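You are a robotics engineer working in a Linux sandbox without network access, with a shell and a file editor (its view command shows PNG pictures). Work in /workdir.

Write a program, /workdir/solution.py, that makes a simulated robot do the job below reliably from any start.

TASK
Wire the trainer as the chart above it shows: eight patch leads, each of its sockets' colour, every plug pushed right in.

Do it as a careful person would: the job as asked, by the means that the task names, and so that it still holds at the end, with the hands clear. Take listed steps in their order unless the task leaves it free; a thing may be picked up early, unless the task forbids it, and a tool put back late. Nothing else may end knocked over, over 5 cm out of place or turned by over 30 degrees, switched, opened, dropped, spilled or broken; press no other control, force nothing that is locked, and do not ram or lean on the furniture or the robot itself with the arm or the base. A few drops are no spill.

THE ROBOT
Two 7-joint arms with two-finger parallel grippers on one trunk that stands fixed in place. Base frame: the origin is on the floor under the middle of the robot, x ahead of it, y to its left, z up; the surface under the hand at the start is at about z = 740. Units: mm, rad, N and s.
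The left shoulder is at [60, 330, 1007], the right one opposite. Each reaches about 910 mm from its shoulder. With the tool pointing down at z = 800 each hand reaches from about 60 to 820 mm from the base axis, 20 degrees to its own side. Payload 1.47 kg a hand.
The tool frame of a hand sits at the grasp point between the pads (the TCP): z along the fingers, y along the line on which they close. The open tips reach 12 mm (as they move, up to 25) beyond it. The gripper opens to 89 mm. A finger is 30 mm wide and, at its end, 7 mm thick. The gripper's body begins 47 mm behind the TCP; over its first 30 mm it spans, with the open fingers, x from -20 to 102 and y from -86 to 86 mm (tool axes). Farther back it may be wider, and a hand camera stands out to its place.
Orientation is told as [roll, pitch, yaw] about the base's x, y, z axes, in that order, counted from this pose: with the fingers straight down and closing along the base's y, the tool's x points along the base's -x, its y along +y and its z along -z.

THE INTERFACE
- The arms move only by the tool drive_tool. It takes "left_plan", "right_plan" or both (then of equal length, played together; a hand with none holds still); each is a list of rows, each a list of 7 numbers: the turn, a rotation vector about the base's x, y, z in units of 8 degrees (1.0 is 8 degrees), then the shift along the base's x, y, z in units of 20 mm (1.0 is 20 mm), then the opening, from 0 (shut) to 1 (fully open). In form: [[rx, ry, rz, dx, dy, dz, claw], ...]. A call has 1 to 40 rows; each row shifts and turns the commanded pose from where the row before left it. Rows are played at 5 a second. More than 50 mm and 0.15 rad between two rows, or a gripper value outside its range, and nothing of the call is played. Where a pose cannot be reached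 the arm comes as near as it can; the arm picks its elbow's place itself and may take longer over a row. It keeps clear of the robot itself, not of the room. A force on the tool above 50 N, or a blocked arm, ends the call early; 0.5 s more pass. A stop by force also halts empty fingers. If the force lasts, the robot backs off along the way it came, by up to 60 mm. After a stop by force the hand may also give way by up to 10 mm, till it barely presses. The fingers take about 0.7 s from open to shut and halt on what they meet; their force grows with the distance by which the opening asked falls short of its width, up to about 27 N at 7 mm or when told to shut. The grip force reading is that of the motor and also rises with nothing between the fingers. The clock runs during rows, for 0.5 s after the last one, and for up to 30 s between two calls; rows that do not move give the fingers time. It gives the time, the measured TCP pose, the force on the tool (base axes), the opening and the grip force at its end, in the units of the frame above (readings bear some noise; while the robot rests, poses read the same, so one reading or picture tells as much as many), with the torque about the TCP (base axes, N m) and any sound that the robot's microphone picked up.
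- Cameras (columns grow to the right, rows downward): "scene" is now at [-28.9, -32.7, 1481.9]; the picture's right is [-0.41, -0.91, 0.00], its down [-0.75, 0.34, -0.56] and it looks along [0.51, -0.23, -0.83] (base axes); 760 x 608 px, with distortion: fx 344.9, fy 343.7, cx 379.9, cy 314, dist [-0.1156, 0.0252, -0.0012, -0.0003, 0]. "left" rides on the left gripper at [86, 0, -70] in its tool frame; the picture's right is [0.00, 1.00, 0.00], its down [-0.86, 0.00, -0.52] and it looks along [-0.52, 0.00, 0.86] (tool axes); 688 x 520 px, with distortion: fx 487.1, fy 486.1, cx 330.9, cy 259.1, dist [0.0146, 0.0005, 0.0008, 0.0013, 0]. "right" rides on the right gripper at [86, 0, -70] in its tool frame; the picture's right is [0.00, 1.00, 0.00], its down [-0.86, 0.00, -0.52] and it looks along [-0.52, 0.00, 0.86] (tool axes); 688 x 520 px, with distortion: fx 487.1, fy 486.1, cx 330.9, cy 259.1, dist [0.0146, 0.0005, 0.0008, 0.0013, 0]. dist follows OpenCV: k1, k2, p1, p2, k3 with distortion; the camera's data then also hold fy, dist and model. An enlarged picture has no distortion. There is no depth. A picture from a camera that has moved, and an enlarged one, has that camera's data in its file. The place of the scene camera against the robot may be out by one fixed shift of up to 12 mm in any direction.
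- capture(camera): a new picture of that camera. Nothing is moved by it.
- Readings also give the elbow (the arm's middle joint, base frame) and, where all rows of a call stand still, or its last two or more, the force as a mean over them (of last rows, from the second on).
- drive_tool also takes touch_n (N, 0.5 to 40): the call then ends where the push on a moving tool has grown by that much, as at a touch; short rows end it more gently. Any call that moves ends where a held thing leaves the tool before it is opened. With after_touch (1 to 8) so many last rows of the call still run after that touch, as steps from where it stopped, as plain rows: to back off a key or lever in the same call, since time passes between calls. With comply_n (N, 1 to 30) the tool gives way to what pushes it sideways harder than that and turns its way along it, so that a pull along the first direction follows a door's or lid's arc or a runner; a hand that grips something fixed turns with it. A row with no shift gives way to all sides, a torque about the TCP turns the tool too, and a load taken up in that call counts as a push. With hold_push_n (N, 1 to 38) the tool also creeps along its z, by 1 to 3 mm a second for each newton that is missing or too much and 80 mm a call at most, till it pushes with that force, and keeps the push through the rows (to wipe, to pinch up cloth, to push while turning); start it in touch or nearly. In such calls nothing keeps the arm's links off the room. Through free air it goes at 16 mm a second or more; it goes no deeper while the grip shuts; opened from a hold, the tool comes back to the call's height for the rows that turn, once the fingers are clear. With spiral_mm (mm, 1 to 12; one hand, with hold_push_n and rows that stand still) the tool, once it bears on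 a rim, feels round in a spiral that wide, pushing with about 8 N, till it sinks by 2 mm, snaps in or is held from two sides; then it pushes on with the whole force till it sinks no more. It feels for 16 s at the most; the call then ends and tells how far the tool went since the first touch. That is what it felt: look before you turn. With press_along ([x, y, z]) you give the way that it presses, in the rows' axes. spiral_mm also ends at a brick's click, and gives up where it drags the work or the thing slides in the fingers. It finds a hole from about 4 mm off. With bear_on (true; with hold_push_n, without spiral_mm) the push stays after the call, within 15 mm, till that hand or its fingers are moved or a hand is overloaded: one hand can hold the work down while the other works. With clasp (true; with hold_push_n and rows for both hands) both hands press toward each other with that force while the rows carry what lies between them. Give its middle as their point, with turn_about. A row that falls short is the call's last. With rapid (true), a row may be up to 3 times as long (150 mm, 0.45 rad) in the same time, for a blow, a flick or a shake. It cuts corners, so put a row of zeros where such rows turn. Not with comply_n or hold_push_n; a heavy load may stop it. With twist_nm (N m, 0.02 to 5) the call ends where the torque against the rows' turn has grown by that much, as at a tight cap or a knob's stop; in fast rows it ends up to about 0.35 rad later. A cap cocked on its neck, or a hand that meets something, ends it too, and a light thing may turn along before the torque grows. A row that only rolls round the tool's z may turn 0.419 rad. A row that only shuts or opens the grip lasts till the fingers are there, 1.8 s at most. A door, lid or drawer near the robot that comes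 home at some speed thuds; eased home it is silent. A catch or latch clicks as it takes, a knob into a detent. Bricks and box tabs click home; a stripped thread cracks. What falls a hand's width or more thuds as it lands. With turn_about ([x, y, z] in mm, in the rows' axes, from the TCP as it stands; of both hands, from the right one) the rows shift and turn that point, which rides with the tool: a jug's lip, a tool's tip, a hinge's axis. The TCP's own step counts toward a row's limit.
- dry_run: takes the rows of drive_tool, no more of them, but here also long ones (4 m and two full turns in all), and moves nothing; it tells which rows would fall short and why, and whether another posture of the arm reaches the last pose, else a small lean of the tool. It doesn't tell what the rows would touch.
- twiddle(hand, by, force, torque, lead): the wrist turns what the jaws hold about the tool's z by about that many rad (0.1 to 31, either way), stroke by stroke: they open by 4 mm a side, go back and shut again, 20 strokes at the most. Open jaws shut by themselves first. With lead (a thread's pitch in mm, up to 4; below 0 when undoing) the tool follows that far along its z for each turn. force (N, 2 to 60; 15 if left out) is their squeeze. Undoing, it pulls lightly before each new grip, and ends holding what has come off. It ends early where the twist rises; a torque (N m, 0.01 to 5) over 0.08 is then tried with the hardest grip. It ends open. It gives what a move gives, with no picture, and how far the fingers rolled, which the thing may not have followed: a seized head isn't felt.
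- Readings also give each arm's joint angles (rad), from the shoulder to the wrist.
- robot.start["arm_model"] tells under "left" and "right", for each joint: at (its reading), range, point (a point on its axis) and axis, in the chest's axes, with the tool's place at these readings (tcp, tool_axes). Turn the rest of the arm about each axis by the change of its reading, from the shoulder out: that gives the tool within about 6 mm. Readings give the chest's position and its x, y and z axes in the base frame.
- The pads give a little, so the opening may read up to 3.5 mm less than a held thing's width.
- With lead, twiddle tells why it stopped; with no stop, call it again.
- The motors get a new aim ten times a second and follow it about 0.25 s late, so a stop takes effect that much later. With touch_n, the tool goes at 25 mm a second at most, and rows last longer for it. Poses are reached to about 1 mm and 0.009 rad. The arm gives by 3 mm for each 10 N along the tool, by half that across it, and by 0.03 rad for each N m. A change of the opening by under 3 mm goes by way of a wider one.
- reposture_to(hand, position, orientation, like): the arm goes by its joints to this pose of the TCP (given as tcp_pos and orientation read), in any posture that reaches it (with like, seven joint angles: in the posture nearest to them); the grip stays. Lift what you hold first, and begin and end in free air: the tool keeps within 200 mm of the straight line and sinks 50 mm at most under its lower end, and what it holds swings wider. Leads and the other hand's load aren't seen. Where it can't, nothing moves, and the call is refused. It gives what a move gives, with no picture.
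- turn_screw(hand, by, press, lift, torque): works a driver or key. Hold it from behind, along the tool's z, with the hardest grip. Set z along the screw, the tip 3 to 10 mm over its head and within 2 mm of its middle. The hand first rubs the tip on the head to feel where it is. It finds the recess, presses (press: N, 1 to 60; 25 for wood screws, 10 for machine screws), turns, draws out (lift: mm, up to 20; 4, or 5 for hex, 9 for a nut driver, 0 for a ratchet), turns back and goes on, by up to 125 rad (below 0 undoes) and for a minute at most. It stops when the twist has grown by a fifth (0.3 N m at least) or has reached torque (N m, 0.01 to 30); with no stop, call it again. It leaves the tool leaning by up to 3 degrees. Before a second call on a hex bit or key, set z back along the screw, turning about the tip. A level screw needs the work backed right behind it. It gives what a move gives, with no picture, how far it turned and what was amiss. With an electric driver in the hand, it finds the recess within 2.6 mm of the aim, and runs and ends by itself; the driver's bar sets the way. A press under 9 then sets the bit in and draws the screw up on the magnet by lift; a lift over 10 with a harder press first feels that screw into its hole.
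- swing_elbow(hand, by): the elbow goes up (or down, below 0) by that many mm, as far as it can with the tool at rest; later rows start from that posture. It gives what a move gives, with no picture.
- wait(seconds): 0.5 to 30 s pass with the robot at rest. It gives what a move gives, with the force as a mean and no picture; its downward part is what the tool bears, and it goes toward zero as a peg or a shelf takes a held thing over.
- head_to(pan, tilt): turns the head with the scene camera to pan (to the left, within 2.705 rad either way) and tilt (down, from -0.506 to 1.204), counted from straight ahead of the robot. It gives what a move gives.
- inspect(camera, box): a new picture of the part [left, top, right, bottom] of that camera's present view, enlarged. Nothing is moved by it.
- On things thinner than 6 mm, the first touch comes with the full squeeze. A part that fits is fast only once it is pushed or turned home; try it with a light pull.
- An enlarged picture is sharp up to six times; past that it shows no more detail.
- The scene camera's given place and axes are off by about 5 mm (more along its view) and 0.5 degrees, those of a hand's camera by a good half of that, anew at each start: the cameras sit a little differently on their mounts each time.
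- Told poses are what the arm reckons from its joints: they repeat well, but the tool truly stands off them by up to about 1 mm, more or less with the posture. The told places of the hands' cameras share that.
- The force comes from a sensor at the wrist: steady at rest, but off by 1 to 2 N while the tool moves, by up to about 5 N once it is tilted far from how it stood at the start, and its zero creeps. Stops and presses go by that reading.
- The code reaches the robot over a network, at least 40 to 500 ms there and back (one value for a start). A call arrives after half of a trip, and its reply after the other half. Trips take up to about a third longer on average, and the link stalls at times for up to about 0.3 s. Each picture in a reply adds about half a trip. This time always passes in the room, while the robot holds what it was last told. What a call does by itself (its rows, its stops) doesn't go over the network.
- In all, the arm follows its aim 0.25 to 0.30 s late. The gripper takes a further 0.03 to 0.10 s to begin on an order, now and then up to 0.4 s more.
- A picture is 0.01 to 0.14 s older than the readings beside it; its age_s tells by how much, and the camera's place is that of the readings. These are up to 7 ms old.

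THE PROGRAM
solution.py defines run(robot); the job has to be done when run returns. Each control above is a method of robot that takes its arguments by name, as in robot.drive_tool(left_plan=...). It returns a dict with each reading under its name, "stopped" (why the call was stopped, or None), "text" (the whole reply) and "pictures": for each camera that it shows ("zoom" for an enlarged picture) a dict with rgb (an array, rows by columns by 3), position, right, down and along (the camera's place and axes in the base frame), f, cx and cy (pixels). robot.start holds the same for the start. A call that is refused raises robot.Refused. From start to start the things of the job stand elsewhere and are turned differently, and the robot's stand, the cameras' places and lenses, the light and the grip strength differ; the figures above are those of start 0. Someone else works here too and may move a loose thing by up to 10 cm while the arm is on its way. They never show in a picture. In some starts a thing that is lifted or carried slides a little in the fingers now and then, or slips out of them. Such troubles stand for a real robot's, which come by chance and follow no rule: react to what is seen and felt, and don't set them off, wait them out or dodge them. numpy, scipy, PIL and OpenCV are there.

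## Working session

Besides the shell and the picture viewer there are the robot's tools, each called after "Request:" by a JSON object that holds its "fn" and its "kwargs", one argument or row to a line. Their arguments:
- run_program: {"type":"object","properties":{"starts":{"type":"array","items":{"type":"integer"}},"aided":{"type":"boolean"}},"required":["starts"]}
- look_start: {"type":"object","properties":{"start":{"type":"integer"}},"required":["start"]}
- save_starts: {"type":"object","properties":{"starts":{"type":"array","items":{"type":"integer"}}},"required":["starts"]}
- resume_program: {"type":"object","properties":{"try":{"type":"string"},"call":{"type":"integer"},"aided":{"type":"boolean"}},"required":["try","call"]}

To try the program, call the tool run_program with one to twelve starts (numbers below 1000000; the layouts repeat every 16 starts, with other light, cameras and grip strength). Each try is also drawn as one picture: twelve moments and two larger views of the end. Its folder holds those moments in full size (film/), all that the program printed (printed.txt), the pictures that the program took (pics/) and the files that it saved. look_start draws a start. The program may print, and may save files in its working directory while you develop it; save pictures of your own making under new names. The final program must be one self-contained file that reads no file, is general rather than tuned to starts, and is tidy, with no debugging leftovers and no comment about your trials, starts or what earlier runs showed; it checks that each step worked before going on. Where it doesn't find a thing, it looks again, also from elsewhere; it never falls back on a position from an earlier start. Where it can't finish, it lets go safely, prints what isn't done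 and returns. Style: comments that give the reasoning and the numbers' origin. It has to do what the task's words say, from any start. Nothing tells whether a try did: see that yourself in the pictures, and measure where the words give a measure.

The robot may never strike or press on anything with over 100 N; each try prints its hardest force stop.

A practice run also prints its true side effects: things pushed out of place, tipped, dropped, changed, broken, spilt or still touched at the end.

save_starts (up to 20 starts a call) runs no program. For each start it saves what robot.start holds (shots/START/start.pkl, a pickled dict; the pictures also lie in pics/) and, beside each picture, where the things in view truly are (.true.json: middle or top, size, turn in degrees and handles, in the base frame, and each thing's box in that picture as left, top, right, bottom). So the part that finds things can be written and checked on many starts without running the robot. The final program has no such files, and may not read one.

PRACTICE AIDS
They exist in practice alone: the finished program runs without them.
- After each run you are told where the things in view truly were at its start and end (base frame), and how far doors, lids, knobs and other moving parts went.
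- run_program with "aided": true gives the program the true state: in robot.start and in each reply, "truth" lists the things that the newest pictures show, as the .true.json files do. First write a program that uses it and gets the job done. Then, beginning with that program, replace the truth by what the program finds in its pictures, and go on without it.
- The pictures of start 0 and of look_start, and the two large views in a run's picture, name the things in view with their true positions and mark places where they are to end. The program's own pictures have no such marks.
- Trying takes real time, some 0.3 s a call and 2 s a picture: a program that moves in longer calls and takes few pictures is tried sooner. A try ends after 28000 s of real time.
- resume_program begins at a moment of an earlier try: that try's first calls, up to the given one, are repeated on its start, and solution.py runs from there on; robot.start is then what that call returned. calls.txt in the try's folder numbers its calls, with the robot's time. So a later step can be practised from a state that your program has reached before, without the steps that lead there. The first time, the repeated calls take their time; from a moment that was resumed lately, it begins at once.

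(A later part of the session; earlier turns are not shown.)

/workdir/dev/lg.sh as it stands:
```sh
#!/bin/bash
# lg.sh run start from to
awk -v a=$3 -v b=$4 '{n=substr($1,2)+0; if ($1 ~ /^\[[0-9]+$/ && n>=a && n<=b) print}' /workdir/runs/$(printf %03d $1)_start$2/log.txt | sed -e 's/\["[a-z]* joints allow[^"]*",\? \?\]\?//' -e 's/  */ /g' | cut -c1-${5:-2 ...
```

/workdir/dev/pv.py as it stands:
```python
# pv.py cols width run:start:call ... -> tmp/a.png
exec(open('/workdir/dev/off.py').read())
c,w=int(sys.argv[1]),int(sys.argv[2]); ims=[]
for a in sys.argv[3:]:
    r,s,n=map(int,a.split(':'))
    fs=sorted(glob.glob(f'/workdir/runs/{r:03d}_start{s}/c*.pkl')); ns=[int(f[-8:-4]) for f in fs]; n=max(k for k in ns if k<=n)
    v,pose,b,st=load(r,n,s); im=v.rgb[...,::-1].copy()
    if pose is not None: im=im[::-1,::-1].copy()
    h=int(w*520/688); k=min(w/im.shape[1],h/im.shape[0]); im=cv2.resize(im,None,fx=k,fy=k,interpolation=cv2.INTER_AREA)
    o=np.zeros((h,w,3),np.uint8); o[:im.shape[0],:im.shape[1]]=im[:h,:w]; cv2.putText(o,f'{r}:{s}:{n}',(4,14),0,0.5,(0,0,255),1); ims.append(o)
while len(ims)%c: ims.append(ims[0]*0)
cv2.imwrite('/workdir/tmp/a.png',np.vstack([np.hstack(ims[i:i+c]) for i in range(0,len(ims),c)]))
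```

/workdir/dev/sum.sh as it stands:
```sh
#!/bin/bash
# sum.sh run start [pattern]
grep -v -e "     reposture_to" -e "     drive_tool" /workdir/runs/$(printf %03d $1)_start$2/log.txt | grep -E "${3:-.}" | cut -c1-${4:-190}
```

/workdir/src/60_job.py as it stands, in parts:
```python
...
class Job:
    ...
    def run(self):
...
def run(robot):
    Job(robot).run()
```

View /workdir/tmp/a.png

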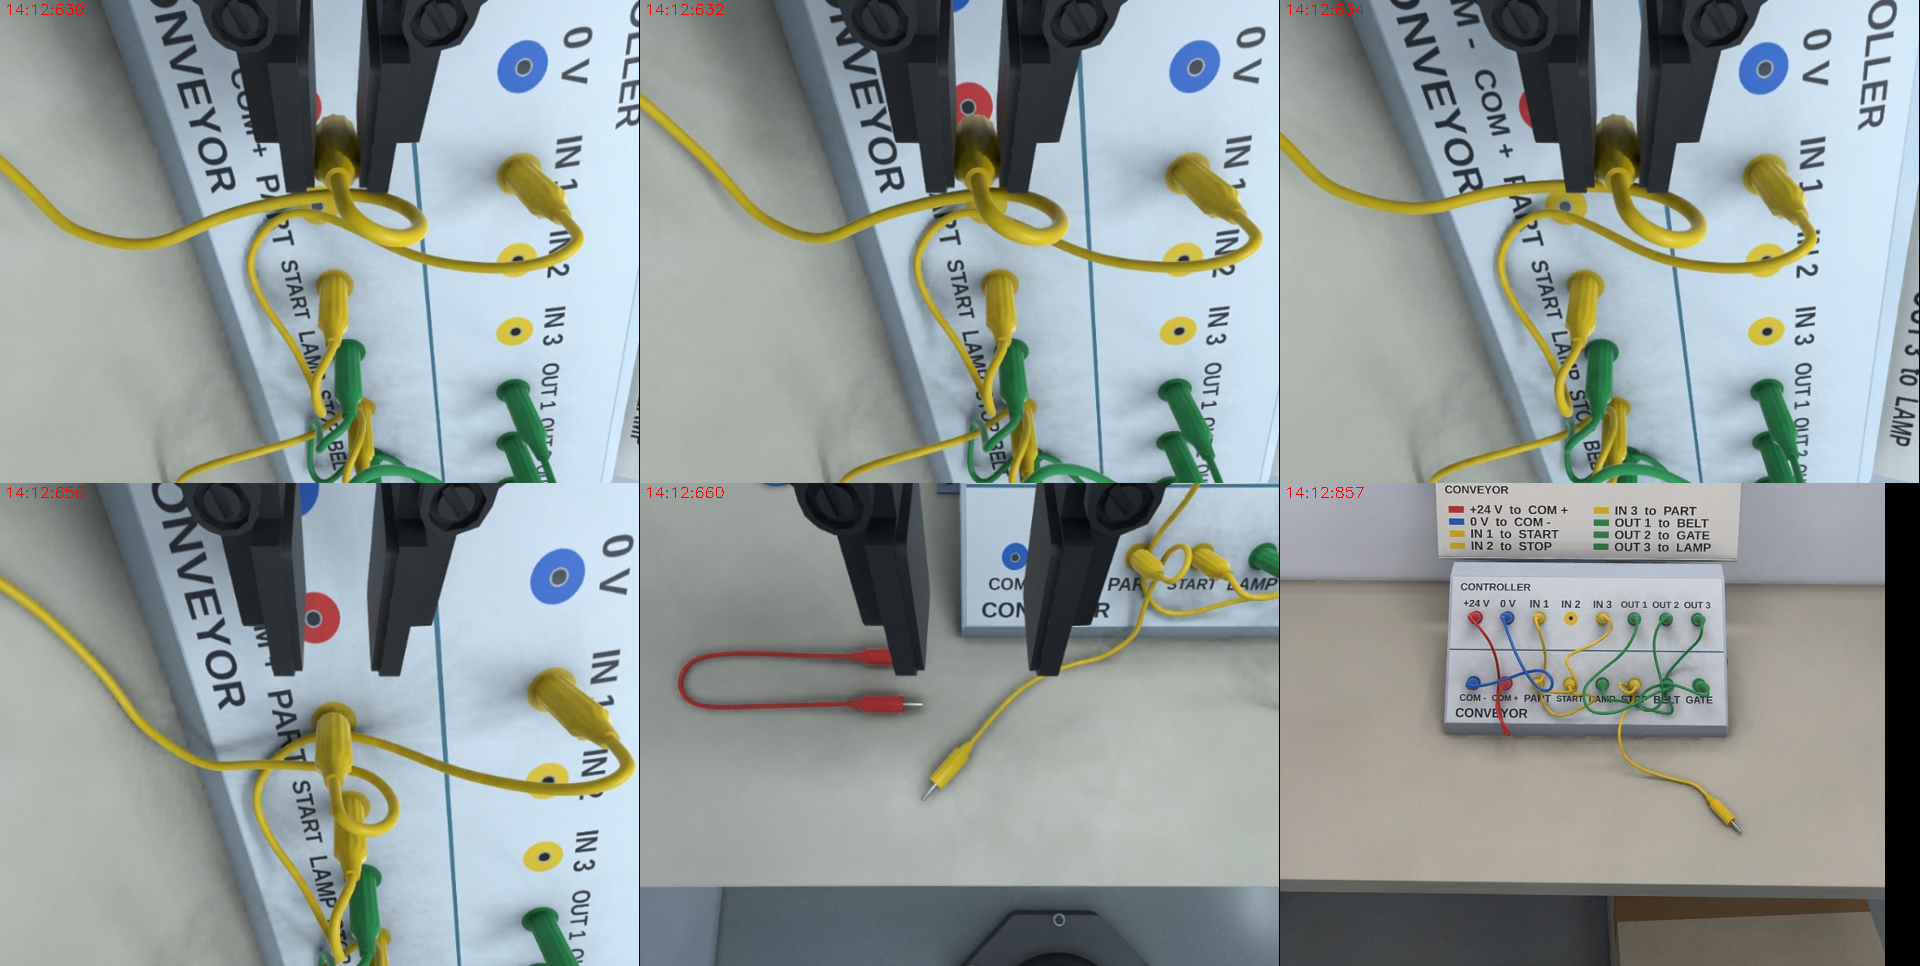

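```bash
cd /workdir && cat > dev/push.py <<'EOF'
import re,sys,glob
for d in sorted(glob.glob(f'/workdir/runs/{int(sys.argv[1]):03d}_start*')):
    print(d[-8:]); row=''
    for l in open(d+'/log.txt'):
        l=re.sub(r'\s+',' ',l)
        m=re.search(r'^\[(\d+) .*probe \((.*?)\) from .* to \[ ?(\S+)',l)
        if m:
            if 'push' in row: print(row); row=''
            row+=f'#{m[1]} p{float(m[3]):.1f} '
        m=re.search(r'push (\w+) \[ ?(\S+) (\S+) (\S+?) ?\]',l)
        if m: row+=f'push{"S" if m[1]=="True" else ""} {float(m[2]):.1f} '
        m=re.search(r'truth (\d+) \[(.*)\]',l)
        if m:
            c=re.findall(r'\(\[(\S+), (\S+), (\S+)\]',m[2]); row+='<%s:%s> '%(m[1],','.join('%d/%d'%(float(a)%50,float(z)) for a,_,z in c))
    print(row)
EOF
python dev/push.py 14
```

```text
_start12
#31 p8.6 pushS 15.5 <12:> push 17.3 <12:> push 18.3 <12:> 
#60 p8.2 pushS 18.9 <7:> push 20.0 <7:> push 21.1 <7:> push 21.6 <7:> 
#97 p8.5 pushS 16.8 <13:18/808> push 18.4 <13:18/808> push 20.6 <13:18/808> push 21.2 <13:18/808> 
#164 p8.7 pushS 15.9 <13:18/808> push 16.6 <13:18/808> 
#237 p8.5 pushS 15.4 <13:18/808> push 16.5 <13:18/808> push 17.3 <13:18/808> 
#271 p9.4 push 22.8 <14:> 
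#296 p7.9 push 16.5 <14:> push 18.1 <14:> push 20.1 <14:> push 21.3 <14:> push 21.4 <14:> 
#335 p8.5 pushS 15.7 <5:> push 17.9 <5:> push 18.7 <5:> 
#380 p9.7 push 21.7 <15:> push 21.4 <15:> 
#411 p8.1 pushS 17.8 <6:> push 19.2 <6:> push 20.3 <6:> push 21.1 <6:> 
#448 p8.3 pushS 15.5 <11:18/807> push 17.2 <11:18/808> push 18.9 <11:18/808> push 20.4 <11:18/808> push 20.6 <11:18/808> 
#506 p8.7 pushS 16.5 <11:18/807> push 18.7 <11:18/808> push 21.2 <11:18/808> push 22.5 <11:18/808> push 22.6 <11:18/807> 
#542 p7.6 pushS 17.7 <2:28/867> push 18.5 <2:28/868> 
#573 p8.4 push 14.5 <10:17/809> pushS 16.7 <10:17/809> push 18.5 <10:17/809> push 21.7 <10:18/808> push 21.7 <10:18/809> 
#636 p8.7 pushS 14.2 <10:16/810> push 16.8 <10:16/810> push 20.8 <10:17/809> push 22.1 <10:17/809> push 21.5 <10:16/810> 
#684 p8.6 pushS 15.8 <4:28/868> push 17.5 <4:28/868> push 18.4 <4:28/868> 
#719 p8.8 pushS 15.8 <9:18/808> push 17.5 <9:18/808> push 18.3 <9:18/808> 
#746 p8.2 pushS 15.5 <0:28/868> push 16.8 <0:28/868> push 18.1 <0:28/868> push 19.3 <0:28/868> push 20.6 <0:28/868> 
#812 p8.6 pushS 16.1 <8:18/808> push 18.6 <8:18/808> push 19.5 <8:18/808> 
#840 p9.0 pushS 16.6 <1:28/868> push 21.3 <1:28/868> push 21.5 <1:28/868> 
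_start13
#30 p7.5 push 13.9 <12:> push 15.9 <12:> push 19.0 <12:> pushS 19.9 <12:> 
#80 p8.8 pushS 19.9 <7:> push 20.8 <7:> 
#109 p8.4 push 12.5 <13:15/811> push 14.9 <13:15/810> pushS 20.1 <13:18/808> push 19.8 <13:18/808> 
#144 p8.9 pushS 18.8 <3:28/868> push 20.1 <3:28/868> push 21.3 <3:28/867> push 22.0 <3:28/868> 
#180 p8.0 pushS 19.1 <14:> push 21.6 <14:> push 22.3 <14:> 
#208 p7.4 pushS 17.9 <5:> push 19.1 <5:> push 21.2 <5:> push 22.6 <5:> push 22.5 <5:> 
#260 p8.5 pushS 20.0 <15:> push 21.7 <15:> push 22.0 <15:> 
#288 p7.0 pushS 16.5 <6:> push 18.7 <6:> push 20.8 <6:> push 21.9 <6:> push 22.0 <6:> 
#351 p8.8 pushS 18.5 <11:18/808> push 19.4 <11:18/808> 
#374 p8.7 pushS 18.1 <2:28/868> push 18.8 <2:28/868> 
#423 p9.2 pushS 18.9 <10:17/810> push 21.6 <10:17/809> push 22.6 <10:17/809> 
#460 p8.3 pushS 18.8 <10:18/808> push 19.9 <10:18/808> push 21.3 <10:18/808> push 22.3 <10:18/808> 
_start14
#32 p8.5 pushS 17.2 <12:> push 20.2 <12:> push 21.7 <12:> push 22.1 <12:> 
#64 p8.8 pushS 18.6 <7:> push 20.0 <7:> push 22.2 <7:> push 22.5 <7:> 
#102 p9.0 pushS 17.6 <13:18/807> push 20.6 <13:18/807> push 22.0 <13:18/808> push 23.0 <13:18/808> push 23.3 <13:18/808> 
#162 p8.5 pushS 16.4 <13:18/808> push 17.9 <13:18/808> push 18.9 <13:18/808> push 20.8 <13:18/808> push 22.2 <13:18/807> 
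#236 p9.0 pushS 16.5 <13:18/808> push 17.9 <13:18/807> push 19.5 <13:18/808> push 21.5 <13:18/808> push 22.1 <13:18/808> 
#289 p9.1 pushS 18.2 <14:> push 20.4 <14:> push 21.7 <14:> push 22.7 <14:> 
#321 p9.2 pushS 17.9 <5:> push 20.5 <5:> push 21.5 <5:> 
#352 p8.8 pushS 18.8 <15:> push 21.8 <15:> push 22.2 <15:> 
#380 p8.1 pushS 18.7 <6:> push 20.6 <6:> push 22.6 <6:> push 22.7 <6:> 
#419 p8.7 pushS 16.8 <11:18/808> push 19.3 <11:18/808> push 21.2 <11:18/808> push 23.0 <11:18/807> push 23.0 <11:18/807> 
#510 p7.7 pushS 14.3 <11:18/808> push 15.8 <11:18/808> push 16.9 <11:18/808> push 17.5 <11:18/807> 
#547 p8.2 pushS 16.4 <2:28/868> push 20.5 <2:28/867> push 22.6 <2:28/867> push 23.0 <2:28/867> 
#584 p7.3 pushS 14.4 <10:18/808> push 17.9 <10:18/807> push 20.0 <10:18/808> push 20.4 <10:18/807> 
#616 p7.5 pushS 15.5 <4:28/868> push 17.2 <4:28/868> push 18.7 <4:28/867> push 20.3 <4:28/867> push 20.9 <4:28/867> 
#816 p8.1 pushS 17.4 <8:18/807> push 20.0 <8:18/807> push 20.0 <8:18/807> 
#844 p8.8 pushS 18.7 <1:28/867> push 19.6 <1:28/867> 
4_start4
#33 p8.0 pushS 14.6 <12:> push 16.8 <12:> push 18.8 <12:> push 19.3 <12:> 
#66 p8.8 pushS 16.0 <7:> push 17.8 <7:> push 19.0 <7:> push 19.9 <7:> 
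#102 p8.2 pushS 16.2 <13:18/808> push 19.0 <13:18/808> push 20.9 <13:18/808> push 22.0 <13:18/808> push 22.3 <13:18/808> 
#138 p8.4 pushS 19.9 <3:28/868> push 20.7 <3:28/868> 
#168 p8.2 push 13.9 <14:> push 16.1 <14:> push 18.1 <14:> push 19.8 <14:> push 21.4 <14:> 
#197 p10.1 push 21.6 <14:> push 21.9 <14:> 
#233 p8.3 pushS 19.1 <5:> push 21.4 <5:> push 21.6 <5:> 
#264 p8.3 pushS 16.7 <15:> push 19.1 <15:> push 20.5 <15:> push 22.2 <15:> push 21.9 <15:> 
#314 p9.2 pushS 17.4 <6:> push 19.9 <6:> push 21.5 <6:> push 21.8 <6:> 
#352 p8.5 pushS 17.8 <11:18/807> push 19.6 <11:18/807> push 20.7 <11:18/808> push 22.2 <11:18/808> push 22.2 <11:18/807> 
#388 p8.5 pushS 16.9 <2:28/868> push 18.2 <2:28/868> push 19.0 <2:28/868> 
#421 p8.3 pushS 15.7 <10:18/807> push 19.0 <10:18/808> push 19.4 <10:18/807> 
#449 p8.5 pushS 16.2 <4:28/868> push 18.3 <4:28/867> push 19.8 <4:28/867> push 20.7 <4:28/868> 
#486 p9.2 pushS 18.7 <9:18/808> push 21.0 <9:18/808> push 21.4 <9:18/808> 
#514 p8.2 pushS 17.5 <0:28/868> push 19.5 <0:28/868> push 20.4 <0:28/868> 
#547 p8.4 pushS 18.1 <8:18/808> push 19.9 <8:18/808> push 21.5 <8:18/808> push 22.1 <8:18/808> 
#578 p9.1 pushS 17.3 <1:28/868> push 18.9 <1:28/868> push 21.7 <1:28/867> push 21.9 <1:28/868> 
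```

```bash
cd /workdir && dev/sum.sh 12 9 "push|probe|===|rings" 150 | head -70
```

```text
[12 29s 47r] === lead 7 12
[30 75s 138r] rings [2, 3, 4, 5, 9, 10, 11] bench [ 1.97 -0.51  2.21] hole [0. 0. 0.]
[32 81s 148r] probe (0, 0) from [-9.18 -1.03 -0.47] to [ 8.02 -0.89 -0.26] F [-3.9   0.72 -0.92]
[33 84s 156r] push True [16.7  -2.54 -0.57] F [-2.12 -0.32 -1.09]
[61 149s 262r] rings [5, 7, 13, 14, 15] bench [ 0.93 -0.27 -0.05] hole [-0.09 -0.12 -0.09]
[63 155s 273r] probe (0, 0) from [-9.03 -0.62 -0.26] to [ 8.78 -0.96 -0.38] F [-2.48 -0.76 -1.37]
[64 158s 280r] push True [17.24 -0.76 -0.5 ] F [-3.61 -0.18 -0.07]
[70 164s 295r] === lead 3 13
[83 198s 357r] rings [3, 4, 5, 6, 10, 11] bench [ 1.43 -0.13  2.36] hole [0. 0. 0.]
[85 203s 369r] probe (0, 0) from [-9.4   0.94 -0.39] to [ 7.38 -1.3  -0.59] F [-4.31 -0.49 -0.27]
[86 206s 379r] push False [15.64 -2.13 -0.65] F [-3.75  0.6  -1.04]
[89 210s 392r] rings [3, 4, 5, 6, 10, 11] bench [ 1.54 -0.21  2.87] hole [0. 0. 0.]
[91 215s 407r] probe (0, 0) from [-9.08  0.4  -0.44] to [ 8.75 -1.23 -1.24] F [-3.25 -1.06 -0.67]
[92 219s 418r] push True [17.36 -3.83 -0.98] F [-6.1   2.86 -0.81]
[107 244s 464r] rings [0, 1, 2, 3, 4, 5, 9, 10, 11] bench [ 1.38 -0.52  1.39] hole [-0.07 -0.01 -0.07]
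[109 250s 475r] probe (0, 0) from [-8.72 -0.09  0.32] to [ 9.41 -0.31  0.05] F [-3.68  0.47 -0.74]
[110 253s 483r] push True [17.32 -0.28  0.56] F [-1.55  0.06  0.17]
[115 258s 492r] === lead 5 14
[127 289s 546r] rings [4, 5, 6] bench [ 0.84 -0.27  2.53] hole [0. 0. 0.]
[129 290s 551r] rings [4, 5, 6, 11, 14] bench [0.87 0.2  2.81] hole [ 0.05 -0.06  0.05]
[131 296s 563r] probe (0, 0) from [-9.52 -0.52 -0.41] to [ 7.92 -0.36 -0.  ] F [-3.24 -1.15  1.07]
[132 299s 573r] push True [18.05 -0.95 -0.56] F [-3.74 -0.68 -0.81]
[147 324s 618r] rings [2, 4, 5, 6, 11, 15] bench [ 1.57 -1.06  1.14] hole [-0.   -0.15 -0.01]
[149 329s 630r] probe (0, 0) from [-8.42 -0.07  0.8 ] to [ 9.33 -0.87  0.46] F [-3.17 -1.5   0.37]
[150 333s 638r] push True [18.6  -0.69  0.69] F [-4.1   0.56 -0.09]
[155 338s 647r] === lead 6 15
[179 395s 742r] rings [6] bench [ 1.7  -0.19  2.74] hole [0. 0. 0.]
[181 397s 746r] rings [6, 15] bench [ 1.46 -0.37  2.41] hole [ 0.03 -0.08  0.03]
[183 402s 758r] probe (0, 0) from [-9.4   0.39 -0.43] to [ 8.78 -0.91 -0.37] F [-3.32 -0.63 -0.53]
[184 406s 765r] push True [17.77 -1.15 -0.4 ] F [-1.12 -1.13  1.07]
[198 430s 810r] rings [4] bench [ 1.06 -1.31  1.52] hole [0. 0. 0.]
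[200 432s 815r] rings [4, 6] bench [ 1.27 -1.01  1.1 ] hole [-0.03  0.01 -0.03]
[202 437s 824r] probe (0, 0) from [-8.52 -0.37 -0.31] to [ 8.73 -0.8   0.29] F [-3.17 -0.77  1.07]
[203 441s 830r] push True [19.81 -0.84  0.43] F [-2.32  0.39  2.41]
[208 446s 836r] === lead 2 11
[225 485s 894r] rings [2, 4, 11] bench [ 2.73 -0.04  0.47] hole [0.11 0.23 0.11]
[227 490s 905r] probe (0, 0) from [-8.37  0.6  -0.59] to [ 8.21 -1.45  0.94] F [-2.84 -1.77  0.99]
[228 494s 911r] push True [16.55 -2.35  0.96] F [-1.98 -0.87  1.  ]
[243 520s 945r] rings [0, 1, 2, 4, 8, 9, 10] bench [ 1.89 -0.12  0.39] hole [-0.06  0.07 -0.06]
[245 526s 953r] probe (0, 0) from [-8.93 -0.6   0.12] to [ 9.05 -0.18 -0.28] F [-2.47 -0.44  1.27]
[246 529s 957r] push True [18.62  0.24 -0.39] F [-1.89  0.27  2.59]
[251 534s 963r] === lead 4 10
[266 568s 1016r] rings [1, 4, 10] bench [2.31 0.09 0.59] hole [0.08 0.15 0.08]
[268 573s 1032r] probe (0, 0) from [-8.49  0.5   0.12] to [ 8.42 -1.25  0.59] F [-2.62 -0.55  2.13]
[269 577s 1040r] push True [17.31 -1.45  0.45] F [-0.72 -1.32  0.64]
[305 653s 1175r] rings [1] bench [ 2.05 -0.76  1.72] hole [0. 0. 0.]
[307 655s 1180r] rings [1, 4] bench [ 1.44 -0.9   2.18] hole [ 0.05 -0.    0.05]
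[309 660s 1193r] probe (0, 0) from [-8.82 -1.31 -0.03] to [ 9.16 -0.82  0.8 ] F [-3.31  0.45  2.57]
[310 663s 1202r] push True [17.96 -0.38  0.49] F [-3.89  1.64  0.72]
[315 668s 1214r] === lead 0 9
[333 720s 1334r] rings [0, 1] bench [3.22 0.12 1.38] hole [0. 0. 0.]
[335 722s 1341r] rings [0, 1] bench [ 2.73 -0.11  1.43] hole [0. 0. 0.]
[337 724s 1346r] rings [0, 1, 9] bench [2.79 0.54 1.1 ] hole [-0.02  0.22 -0.02]
[339 729s 1356r] probe (0, 0) from [-8.76  0.28 -0.37] to [ 7.78 -2.3   0.5 ] F [-3.75 -1.02  0.76]
[340 733s 1363r] push True [18.32 -2.45  0.26] F [-2.2  -1.07  1.04]
[364 777s 1436r] rings [0, 1, 8] bench [2.25 0.01 1.1 ] hole [ 0.05 -0.06  0.05]
[366 782s 1449r] probe (0, 0) from [-7.72 -0.21 -0.47] to [ 9.5  -0.68 -0.49] F [-3.1   0.03  1.33]
[367 786s 1459r] push True [17.48 -0.43 -0.75] F [-3.95  0.8   0.7 ]
[372 791s 1470r] === lead 1 8
[389 828s 1549r] rings [1] bench [2.71 0.35 1.56] hole [0. 0. 0.]
[391 830s 1555r] rings [1, 8] bench [2.73 0.27 2.44] hole [0.03 0.07 0.03]
[393 836s 1569r] probe (0, 0) from [-8.51  0.45 -0.12] to [ 8.02 -1.55  0.67] F [-3.75 -0.45  1.  ]
[394 839s 1580r] push True [18.73 -1.89  0.88] F [-1.98 -0.59  1.19]
[422 897s 1684r] rings [1] bench [1.25 0.15 1.78] hole [ 0.   -0.01  0.  ]
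[424 902s 1692r] probe (0, 0) from [-8.97  1.18 -0.24] to [ 8.2  -1.2  -0.74] F [-3.88 -0.85  1.67]
[425 906s 1698r] push True [18.96 -0.81 -0.92] F [-1.48 -0.76  0.51]
```

```bash
cd /workdir && dev/lg.sh 14 4 164 207 200 | grep -v truth; echo; dev/lg.sh 14 12 267 276 200;  dev/lg.sh 14 12 378 388 200
```

```text
[164 314s 688r] reposture_to right 2.8s 7.0r [448.9 -57.7 906.7] F [-0.7 -0.5 -0.1] w 12.0 q [ 1.95 -1.04 -1.81 2.63 -0.92 -0.11 -1.44] 
[165 317s 692r] drive_tool right 1.5s 3.5r [488.7 -57.6 865.4] F [-0.6 -0.3 0.4] w 12.0 q [ 2.07 -1.16 -1.95 2.48 -0.94 -0.09 -1.53] 
[166 318s 694r] gripped front -1.1 (90) rear -0.3 (0.151)
[166 318s 694r] rings [4, 5, 6, 14] bench [-0.66 1.42 1.48] hole [ 0. -0.07 0. ]
[167 318s 698r] drive_tool right 1.7s 4.4r [488.1 -17.3 845.2] F [-0.5 -0.8 0.3] w 12.0 q [ 2.33 -1.04 -2.09 2.44 -0.86 -0.29 -1.49] 
[168 320s 706r] drive_tool right 2.9s 7.8r [500.1 -16.3 832.6] F [-2.5 0.3 1.8] w 12.0 q [ 2.35 -1.11 -2.11 2.38 -0.88 -0.26 -1.52] 
[168 323s 706r] probe (0, 0) from [-9.08 0.44 -0. ] to [ 8.18 -0.89 -0.26] F [-3.04 -0.38 -0.44]
[169 323s 713r] drive_tool right 2.5s 6.8r [504.1 -14.9 828.1] F [-15.5 -5.6 14.5] w 12.0 q [ 2.34 -1.16 -2.1 2.35 -0.9 -0.23 -1.53] 
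[169 326s 713r] push False [13.86 -2.98 -0.21] F [-21.21 5.39 -1.67]
[170 326s 719r] drive_tool right 2.3s 6.0r [504. -16.1 828.1] F [-0.3 -0.5 0.1] w 17.2 q [ 2.33 -1.17 -2.1 2.36 -0.91 -0.22 -1.54] 
[171 328s 723r] drive_tool right 1.4s 4.4r [505.2 -16.5 828.5] F [-0.3 -0.4 0.1] w 17.2 q [ 2.36 -1.11 -2.12 2.37 -0.88 -0.26 -1.52] 
[172 329s 726r] drive_tool right 1.1s 2.6r [505. -16.5 828.3] F [-0.7 -0.6 0.2] w 12.0 q [ 2.36 -1.11 -2.12 2.37 -0.88 -0.26 -1.52] 
[173 330s 733r] drive_tool right 2.5s 6.7r [505.6 -14.8 826.6] F [-2.6 -1.3 0.5] w 12.0 q [ 2.35 -1.16 -2.1 2.35 -0.9 -0.23 -1.53] stopped in row 9 (right hand): TOUCH 
[173 333s 733r] push False [16.07 -2.91 -0.39] F [-2.19 1.02 -1.69]
[174 333s 735r] drive_tool right 1.1s 2.6r [506.8 -16.7 826.5] F [-0.4 -0.7 0.4] w 16.8 q [ 2.37 -1.12 -2.12 2.36 -0.88 -0.26 -1.52] 
[175 334s 739r] drive_tool right 1.0s 3.7r [506.8 -16.7 826.6] F [-0.7 -0.7 0.4] w 16.8 q [ 2.37 -1.12 -2.12 2.36 -0.88 -0.26 -1.52] 
[176 335s 741r] drive_tool right 1.1s 2.4r [506.7 -16.7 826.6] F [-0.5 -0.5 0.5] w 12.0 q [ 2.37 -1.12 -2.12 2.36 -0.88 -0.26 -1.52] 
[177 336s 749r] drive_tool right 2.7s 7.9r [507. -14.2 825. ] F [-3.3 -1. 1.5] w 12.0 q [ 2.35 -1.17 -2.1 2.34 -0.91 -0.22 -1.54] stopped in row 9 (right hand): TOUCH 
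[177 339s 749r] push False [18.14 -3.62 -0.32] F [-3.39 0.76 -1.43]
[178 339s 754r] drive_tool right 1.4s 4.5r [508.4 -16.5 825.2] F [-0.6 -0.9 -0.2] w 16.8 q [ 2.36 -1.13 -2.12 2.35 -0.89 -0.25 -1.52] 
[179 340s 758r] drive_tool right 1.1s 3.7r [508.4 -16.4 825.2] F [-0.6 -0.7 0.1] w 16.8 q [ 2.36 -1.13 -2.12 2.35 -0.89 -0.25 -1.52] 
[180 341s 760r] drive_tool right 1.0s 2.4r [507.4 -16.9 825.2] F [-0.4 -0.3 0.5] w 12.0 q [ 2.36 -1.13 -2.12 2.35 -0.89 -0.26 -1.52] 
[181 342s 767r] drive_tool right 2.7s 6.8r [508. -14.8 823.7] F [-2.7 0.3 1. ] w 12.0 q [ 2.35 -1.17 -2.11 2.34 -0.91 -0.23 -1.54] stopped in row 9 (right hand): TOUCH 
[181 345s 767r] push False [19.76 -3.09 -0.45] F [-2.62 -0.5 -1.13]
[182 345s 770r] drive_tool right 1.0s 3.5r [509.9 -16.8 823.8] F [-0.8 -0.3 0. ] w 16.8 q [ 2.37 -1.13 -2.13 2.35 -0.89 -0.26 -1.52] 
[183 346s 774r] drive_tool right 1.1s 3.4r [509.8 -16.7 823.9] F [-0.6 -0.4 0.2] w 16.8 q [ 2.37 -1.13 -2.13 2.35 -0.89 -0.26 -1.52] 
[184 347s 776r] drive_tool right 1.1s 2.1r [508.6 -16.9 824.2] F [-0.5 -0.1 0.5] w 12.0 q [ 2.37 -1.13 -2.13 2.35 -0.89 -0.26 -1.52] 
[185 348s 783r] drive_tool right 2.7s 7.3r [509.5 -15.1 822.7] F [-3.2 -1.4 1.7] w 12.0 q [ 2.34 -1.19 -2.1 2.33 -0.92 -0.21 -1.54] stopped in row 9 (right hand): TOUCH 
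[185 351s 783r] push False [21.45 -2.89 -0.21] F [-3.46 1.19 -1.29]
[186 351s 786r] drive_tool right 1.1s 2.8r [510. -16.8 822.9] F [-2.7 -1. 1.5] w 16.8 q [ 2.37 -1.14 -2.13 2.34 -0.9 -0.26 -1.53] 
[187 352s 789r] drive_tool right 1.1s 3.4r [510. -16.8 822.9] F [-2.8 -0.7 1.5] w 16.8 q [ 2.37 -1.14 -2.13 2.34 -0.9 -0.26 -1.53] 
[188 353s 792r] drive_tool right 1.6s 3.0r [510. -17.1 822.9] F [-0.7 -0.5 0.1] w 12.0 q [ 2.37 -1.14 -2.13 2.34 -0.9 -0.26 -1.53] 
[189 355s 800r] drive_tool right 2.1s 7.3r [488.6 -16.8 844.8] F [-0.7 -0.8 -0.1] w 12.0 q [ 2.34 -1.04 -2.1 2.44 -0.87 -0.3 -1.49] 
[190 357s 804r] drive_tool right 1.2s 4.0r [487.9 -56.9 867. ] F [-0.5 -0.5 0.1] w 12.0 q [ 2.09 -1.12 -1.96 2.49 -0.95 -0.12 -1.5 ] 
[191 358s 805r] gripped front -3.9 (105) rear -2.6 (0.091)
[191 358s 805r] rings [4, 5, 6] bench [-0.58 1.55 1.68] hole [0. 0. 0.]
[192 358s 807r] drive_tool right 1.2s 2.2r [497.6 -54. 876.4] F [-0.5 -0.6 0.3] w 12.0 q [ 2.09 -1.13 -1.93 2.46 -0.94 -0.08 -1.49] 
[193 359s 809r] rings [4, 5, 6] bench [-0.43 1.45 1.78] hole [0. 0. 0.]
[194 359s 812r] drive_tool right 1.3s 2.8r [479.3 -58.6 857.1] F [-0.3 -0.7 0.2] w 12.0 q [ 2.1 -1.1 -2. 2.51 -0.96 -0.17 -1.5 ] 
[195 360s 813r] rings [4, 5, 6] bench [-0.34 1.16 1.5 ] hole [0. 0. 0.]
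[196 360s 817r] drive_tool right 1.8s 3.7r [489. -19.2 845.2] F [-0.6 -0.8 0.2] w 12.0 q [ 2.34 -1.02 -2.1 2.44 -0.87 -0.3 -1.48] 
[197 362s 825r] drive_tool right 2.8s 7.9r [501.5 -18.1 831.4] F [-1.4 0.4 1.3] w 12.0 q [ 2.36 -1.09 -2.12 2.38 -0.89 -0.28 -1.5 ] 
[197 365s 825r] probe (0, 0) from [-8.33 -0.27 0.21] to [10.13 -1.77 -0.53] F [-1.91 -0.41 -0. ]
[198 365s 832r] drive_tool right 2.7s 7.8r [509.7 -17. 823.3] F [-8.4 -0.7 7. ] w 12.0 q [ 2.37 -1.13 -2.13 2.34 -0.9 -0.26 -1.52] 
[198 368s 832r] push False [21.57 -3.01 -0.24] F [-10.89 0.52 -1.1 ]
[199 368s 836r] drive_tool right 1.7s 3.5r [509.7 -17.1 823.2] F [-0.4 -0.7 0.3] w 17.2 q [ 2.37 -1.13 -2.13 2.35 -0.9 -0.26 -1.52] 
[200 369s 841r] drive_tool right 1.3s 4.9r [509.9 -18.2 823. ] F [-2.2 0.1 1.6] w 16.8 q [ 2.38 -1.11 -2.14 2.35 -0.89 -0.27 -1.51] 
[201 371s 843r] drive_tool right 1.3s 2.2r [510.1 -18.6 823.3] F [-3.4 0.2 2.6] w 12.0 q [ 2.37 -1.13 -2.13 2.35 -0.9 -0.26 -1.52] 
[202 372s 847r] drive_tool right 2.1s 3.8r [510. -18.7 823.2] F [-3.9 -1.1 1.5] w 12.0 q [ 2.37 -1.13 -2.13 2.35 -0.9 -0.26 -1.52] stopped in row 7 (right hand): TOUCH 
[202 374s 847r] push False [21.95 -1.13 -0.33] F [-3.82 0.79 -1.86]
[203 374s 850r] drive_tool right 1.1s 3.4r [510.9 -19.3 824.1] F [-1.6 -0.3 3. ] w 16.8 q [ 2.38 -1.11 -2.14 2.35 -0.89 -0.27 -1.51] 
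[204 375s 854r] drive_tool right 1.6s 3.3r [495.3 -65. 849.8] F [-0.5 -0.9 0.6] w 17.2 q [ 2.11 -1.13 -2.01 2.47 -0.97 -0.13 -1.52] 
[206 377s 856r] drive_tool right 1.7s 1.4r [475.3 -99.9 923.3] F [-0.4 -0.7 0.5] w 26.0 q [ 1.78 -1.19 -1.7 2.59 -0.93 0.13 -1.5 ] 
[207 378s 858r] reposture_to right 1.8s 1.9r [489.4 -98.5 909. ] F [-0.2 -0.4 0.1] w 26.0 q [ 1.96 -1.04 -1.54 2.32 -0.8 0.7 -1.71] 

[267 531s 1080r] rings [4, 5, 6, 11] bench [ 1.09 -0.17 -0.76] hole [0. 0. 0.]
[268 531s 1082r] drive_tool right 1.1s 2.7r [ 598.1 -155.7 873.2] F [-0.9 0.1 0.1] w 12.0 q [ 1.98 -1.16 -1.82 2.2 -0.03 0.31 -2.38] 
[269 532s 1084r] gripped front -1.1 (22) rear 5.2 (0.026)
[269 532s 1084r] rings [4, 5, 6, 11, 14] bench [ 0.89 0.13 -0.72] hole [-0.05 0.07 -0.05]
[270 532s 1088r] drive_tool right 1.8s 4.7r [ 586.3 -114.4 843.4] F [-0.7 -0.1 0.6] w 12.0 q [ 2.14 -1.06 -1.91 2.32 -0.03 -0.02 -2.31] 
[271 534s 1096r] drive_tool right 2.9s 7.3r [ 599.6 -114. 830.8] F [-0.7 -0.1 1.1] w 12.0 q [ 2.18 -1.1 -1.94 2.26 -0.04 -0.01 -2.33] 
[271 537s 1096r] probe (0, 0) from [-8.91 0.32 -0.38] to [ 9.41 -0. 0.23] F [-1.27 0.15 0.26]
[272 537s 1104r] drive_tool right 2.7s 8.4r [ 609.1 -114.3 821.3] F [-8.4 -3.4 8.2] w 12.0 q [ 2.21 -1.13 -1.97 2.21 -0.06 0.01 -2.33] 
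[272 540s 1104r] push False [22.81 0.19 0.03] F [-11.73 3.34 -0.73]
[273 540s 1121r] drive_tool right 6.0s 17.2r [ 608.9 -114.7 821.5] F [-1. 0. 0.6] w 17.2 q [ 2.21 -1.13 -1.97 2.22 -0.06 0. -2.33] 
[273 546s 1123r] truth 14 []
[274 546s 1125r] drive_tool right 0.9s 3.5r [ 609.1 -114.3 821.5] F [-3.3 -1.8 2.8] w 17.2 q [ 2.21 -1.13 -1.97 2.21 -0.06 0. -2.33] 
[275 547s 1128r] drive_tool right 1.3s 3.1r [ 609.3 -113.8 820.9] F [-2.4 0.4 2.7] w 0.0 q [ 2.21 -1.13 -1.97 2.22 -0.05 -0.01 -2.33] 
[275 548s 1128r] SETBACK the green plug slipped out of the fingers
[276 548s 1134r] drive_tool right 2.2s 5.9r [ 588.8 -160.1 912. ] F [-0.8 0.3 0.3] w 0.0 q [ 1.91 -0.97 -1.73 2.33 -0.04 0.18 -2.22] 
[276 550s 1134r] way in 14 right 0.0 -80
[276 550s 1134r] way in 14 left 2.7 33
[276 550s 1134r] way in 5 right 0.5 -40
[276 550s 1135r] way in 5 left 0.6 47
[378 740s 1485r] gripped front -4.2 (125) rear 3.9 (0.176)
[378 740s 1485r] rings [6, 15] bench [ 1.02 -0.04 -0.28] hole [-0.01 0.07 -0.01]
[379 740s 1488r] drive_tool right 1.7s 2.6r [ 585.9 -157.9 844.9] F [-0.5 0.2 -1.2] w 12.0 q [ 2.03 -1.01 -1.88 2.35 0.07 0.02 -2.41] 
[380 741s 1493r] drive_tool right 2.8s 5.2r [ 598.8 -158.2 831.9] F [-0.4 -0.1 -0.9] w 12.0 q [ 2.08 -1.04 -1.92 2.3 0.06 0.02 -2.43] 
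[380 744s 1493r] probe (0, 0) from [-8.56 0.42 -0.5 ] to [ 9.71 0.58 -0.55] F [ 0.35 -0.06 -0.92]
[381 744s 1497r] drive_tool right 2.6s 4.4r [ 607.1 -156.9 823.1] F [-10.6 -2.4 7.2] w 12.0 q [ 2.12 -1.07 -1.95 2.25 0.05 0.04 -2.43] 
[381 747s 1497r] push False [21.68 -1.08 -0.99] F [-12.58 1.96 -2.78]
[382 747s 1500r] drive_tool right 2.1s 2.9r [ 606.4 -157.1 823.7] F [-2. -0.2 -0.1] w 17.2 q [ 2.11 -1.07 -1.95 2.26 0.05 0.04 -2.43] 
[382 749s 1502r] truth 15 []
[383 749s 1504r] drive_tool right 1.1s 3.4r [ 606.7 -157. 823.4] F [-5.2 0. 1.8] w 17.2 q [ 2.11 -1.07 -1.95 2.26 0.05 0.03 -2.43] 
[384 750s 1506r] drive_tool right 1.0s 2.2r [ 606.7 -157.2 823.4] F [-4.9 0.1 0.4] w 12.0 q [ 2.11 -1.07 -1.95 2.26 0.05 0.04 -2.43] 
[385 751s 1510r] drive_tool right 2.1s 3.8r [ 607. -157.4 823.2] F [-5.2 -1.7 2.6] w 12.0 q [ 2.11 -1.07 -1.95 2.25 0.04 0.05 -2.42] stopped in row 7 (right hand): TOUCH 
[385 753s 1510r] push False [21.39 -0.95 -1.42] F [-5.51 1.36 -2.11]
[386 753s 1512r] drive_tool right 1.4s 2.3r [ 607.1 -157.4 824. ] F [-1.3 0.1 1.8] w 16.8 q [ 2.11 -1.07 -1.95 2.25 0.04 0.05 -2.42] 
[386 754s 1513r] truth 15 []
[387 754s 1515r] drive_tool right 1.6s 3.4r [ 588.3 -198.7 852.5] F [-0.5 -0.3 -0.7] w 17.2 q [ 1.91 -1.02 -1.85 2.34 0.02 0.12 -2.42] 
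```

```bash
cd /workdir && python dev/pv.py 4 480 14:4:166 14:4:193 14:4:195 14:4:206 14:12:267 14:12:269 14:12:294 14:12:316 14:12:378 14:12:388 14:13:421 14:13:436
```

```text
(no output)
```

View /workdir/tmp/a.png

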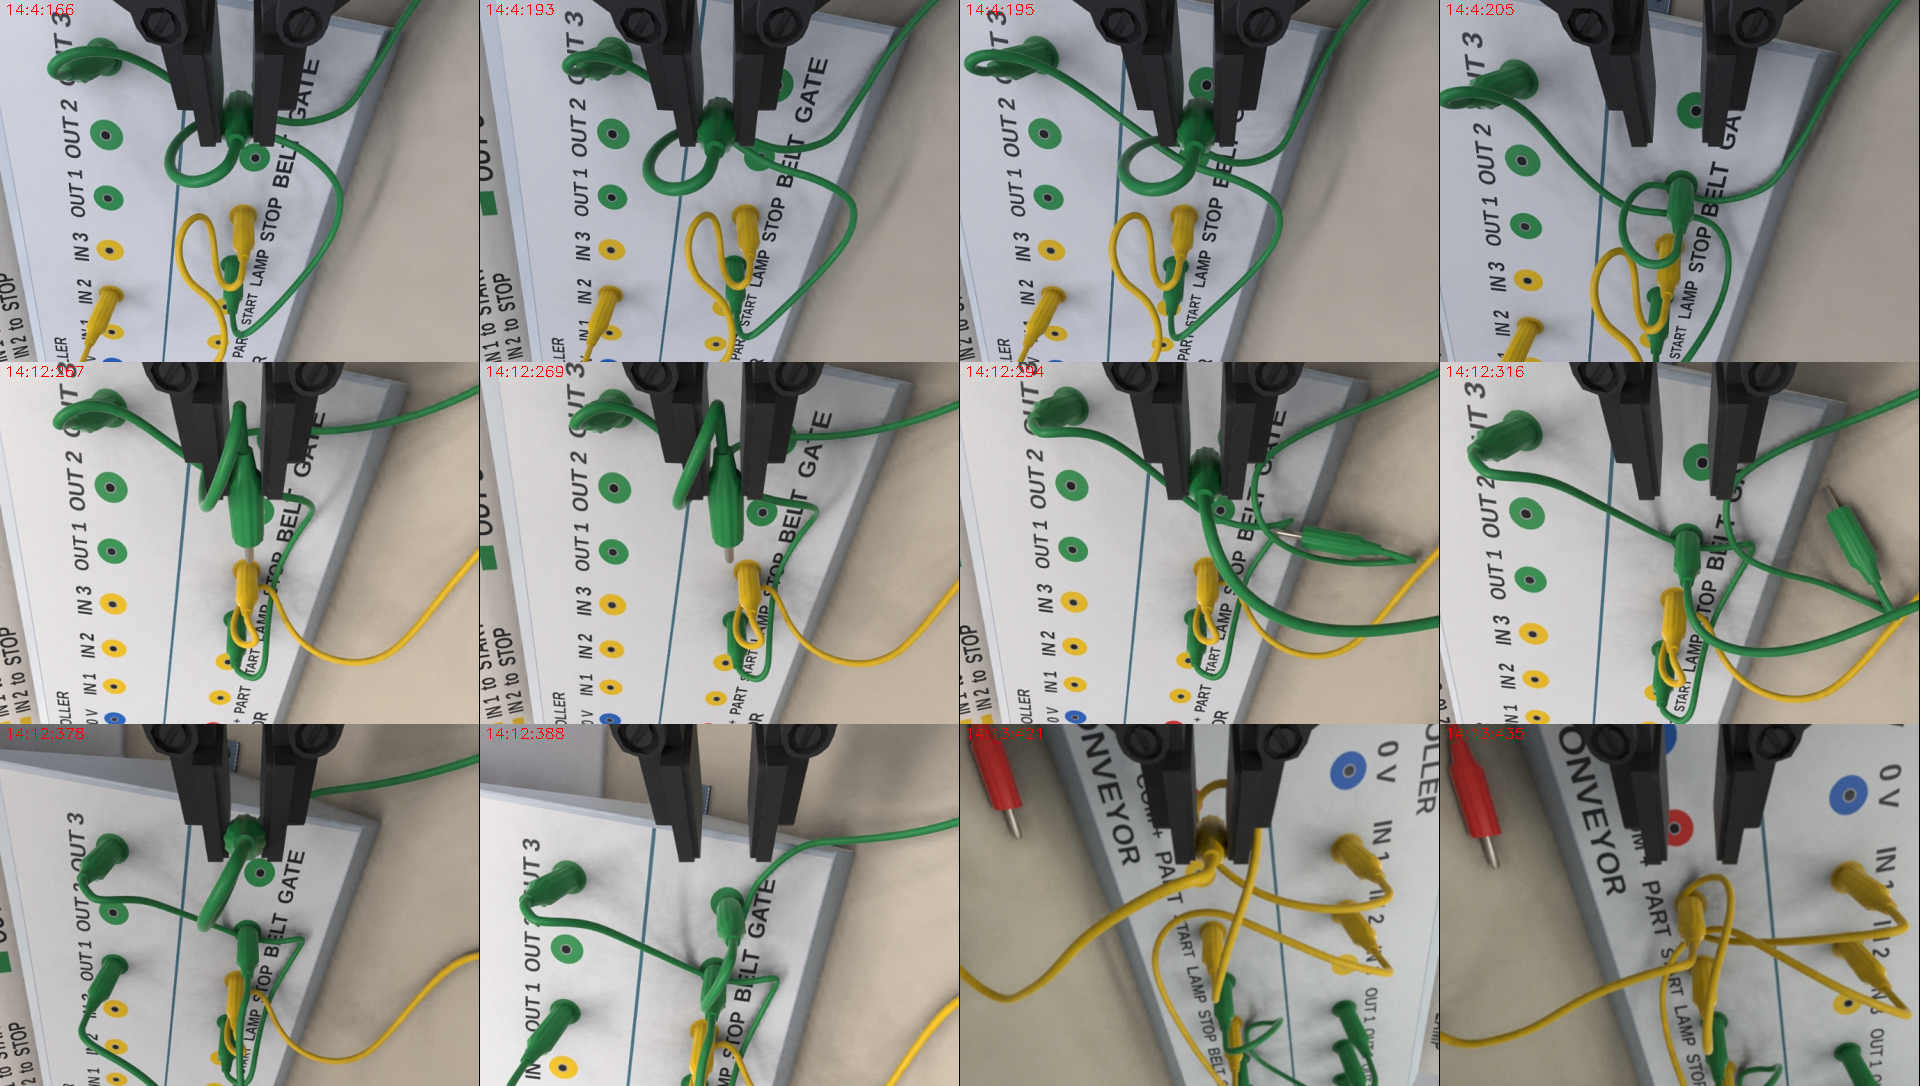

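```bash
cd /workdir && python - <<'EOF'
import re,subprocess
args=[]
for s in (4,12,13,14):
    pend=None
    for l in open(f'runs/014_start{s}/log.txt'):
        l=re.sub(r'\s+',' ',l)
        if '] lay ' in l: pend=l
        if pend and '] rings' in l:
            n=int(l[1:].split()[0]); args.append(f'14:{s}:{n}'); print(s,n,pend.split('] ',1)[1]); pend=None
subprocess.run(['python','dev/pv.py','7','280']+args)
EOF
```

```text
4 31 lay [-157.38 -156.95 6.5 ] 4.5 [-135. 91. 6.5] [0. 1. 0.] 
4 100 lay [ -53.2 -272.2 6.5] 1.4 [-195. -265. 6.5] [-0. -1. 0.] 
4 166 lay [-140.95 -230.05 6.5 ] 0.9 [-175. -277. 6.5] [-0. -1. 0.] 
4 262 lay [ 31.04 -280.24 6.5 ] 1.0 [-175. -319. 6.5] [-0. -1. 0.] 
4 348 lay [-171.75 140.98 6.5 ] 1.6 [-195. 193. 6.5] [0. 1. 0.] 
4 417 lay [-135.09 218.66 6.5 ] 1.0 [-175. 235. 6.5] [0. 1. 0.] 
4 482 lay [-114.5 142.15 6.5 ] 1.0 [-175. 277. 6.5] [0. 1. 0.] 
4 543 lay [ 24.39 281.08 6.5 ] 0.6 [-175. 319. 6.5] [0. 1. 0.] 
12 29 lay [-177.11 -164.81 6.5 ] 5.6 [-135. 121. 6.5] [0. 1. 0.] 
12 95 lay [-112.52 -168.69 6.5 ] 1.1 [-175. -235. 6.5] [-0. -1. 0.] 
12 162 lay again 1.0 [-175. -235. 6.5] [-0. -1. 0.] 
12 235 lay again 1.0 [-175. -235. 6.5] [-0. -1. 0.] 
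12 267 lay [ 13.08 -199.69 6.5 ] 1.3 [-175. -307. 6.5] [-0. -1. 0.] 
12 294 lay [ -78.04 -278.67 6.5 ] 2.5 [-175. 37. 6.5] [0. 1. 0.] 
12 378 lay [ -79.33 -134.81 6.5 ] 1.5 [-195. -349. 6.5] [-0. -1. 0.] 
12 446 lay [-185.02 163.8 6.5 ] 0.7 [-175. 193. 6.5] [0. 1. 0.] 
12 502 lay again 0.8 [-175. 193. 6.5] [0. 1. 0.] 
12 567 lay [-28.15 210.08 6.5 ] 0.9 [-175. 235. 6.5] [0. 1. 0.] 
12 630 lay again 0.7 [-175. 235. 6.5] [0. 1. 0.] 
12 713 lay [-120.64 227.75 6.5 ] 1.0 [-175. 277. 6.5] [0. 1. 0.] 
12 808 lay [-92.64 246.77 6.5 ] 1.1 [-175. 319. 6.5] [0. 1. 0.] 
13 28 lay [-202.61 -263.82 6.5 ] 1.4 [-195. -223. 6.5] [ 0. -1. 0.] 
13 107 lay [-117.15 -100.88 6.5 ] 2.1 [-175. -235. 6.5] [ 0. -1. 0.] 
13 178 lay [ -97.14 -217.42 6.5 ] 1.3 [-175. -307. 6.5] [ 0. -1. 0.] 
13 258 lay [ -74.81 -257.52 6.5 ] 0.7 [-175. -319. 6.5] [ 0. -1. 0.] 
13 325 lay [-37.09 199.03 6.5 ] 2.0 [-175. -151. 6.5] [ 0. -1. 0.] 
13 347 lay [-161.09 205.33 6.5 ] 1.4 [-195. 193. 6.5] [-0. 1. 0.] 
13 421 lay [-149.2 35.39 6.5 ] 1.0 [-175. 235. 6.5] [-0. 1. 0.] 
13 454 lay again 0.8 [-175. 235. 6.5] [-0. 1. 0.] 
14 30 lay [-183.94 -270.36 6.5 ] 2.1 [-175. -193. 6.5] [ 0. -1. 0.] 
14 100 lay [-123.21 -166.67 6.5 ] 2.2 [-175. -235. 6.5] [ 0. -1. 0.] 
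14 160 lay again 2.1 [-175. 79. 6.5] [-0. 1. 0.] 
14 234 lay again 2.1 [-175. 79. 6.5] [-0. 1. 0.] 
14 287 lay [ -77.91 -156.3 6.5 ] 4.2 [-175. -277. 6.5] [ 0. -1. 0.] 
14 350 lay [ -1.58 -221.69 6.5 ] 2.4 [-155. -319. 6.5] [ 0. -1. 0.] 
14 417 lay [-52.75 249.3 6.5 ] 3.0 [-175. -121. 6.5] [ 0. -1. 0.] 
14 506 lay again 3.1 [-175. -151. 6.5] [ 0. -1. 0.] 
14 582 lay [-145.66 285.84 6.5 ] 9.4 [-195. 175. 6.5] [-0. 1. 0.] 
14 812 lay [-80.11 280.31 6.5 ] 2.8 [-145.87 347.57 6.5 ] [-0.26 0.97 0. ] 
```

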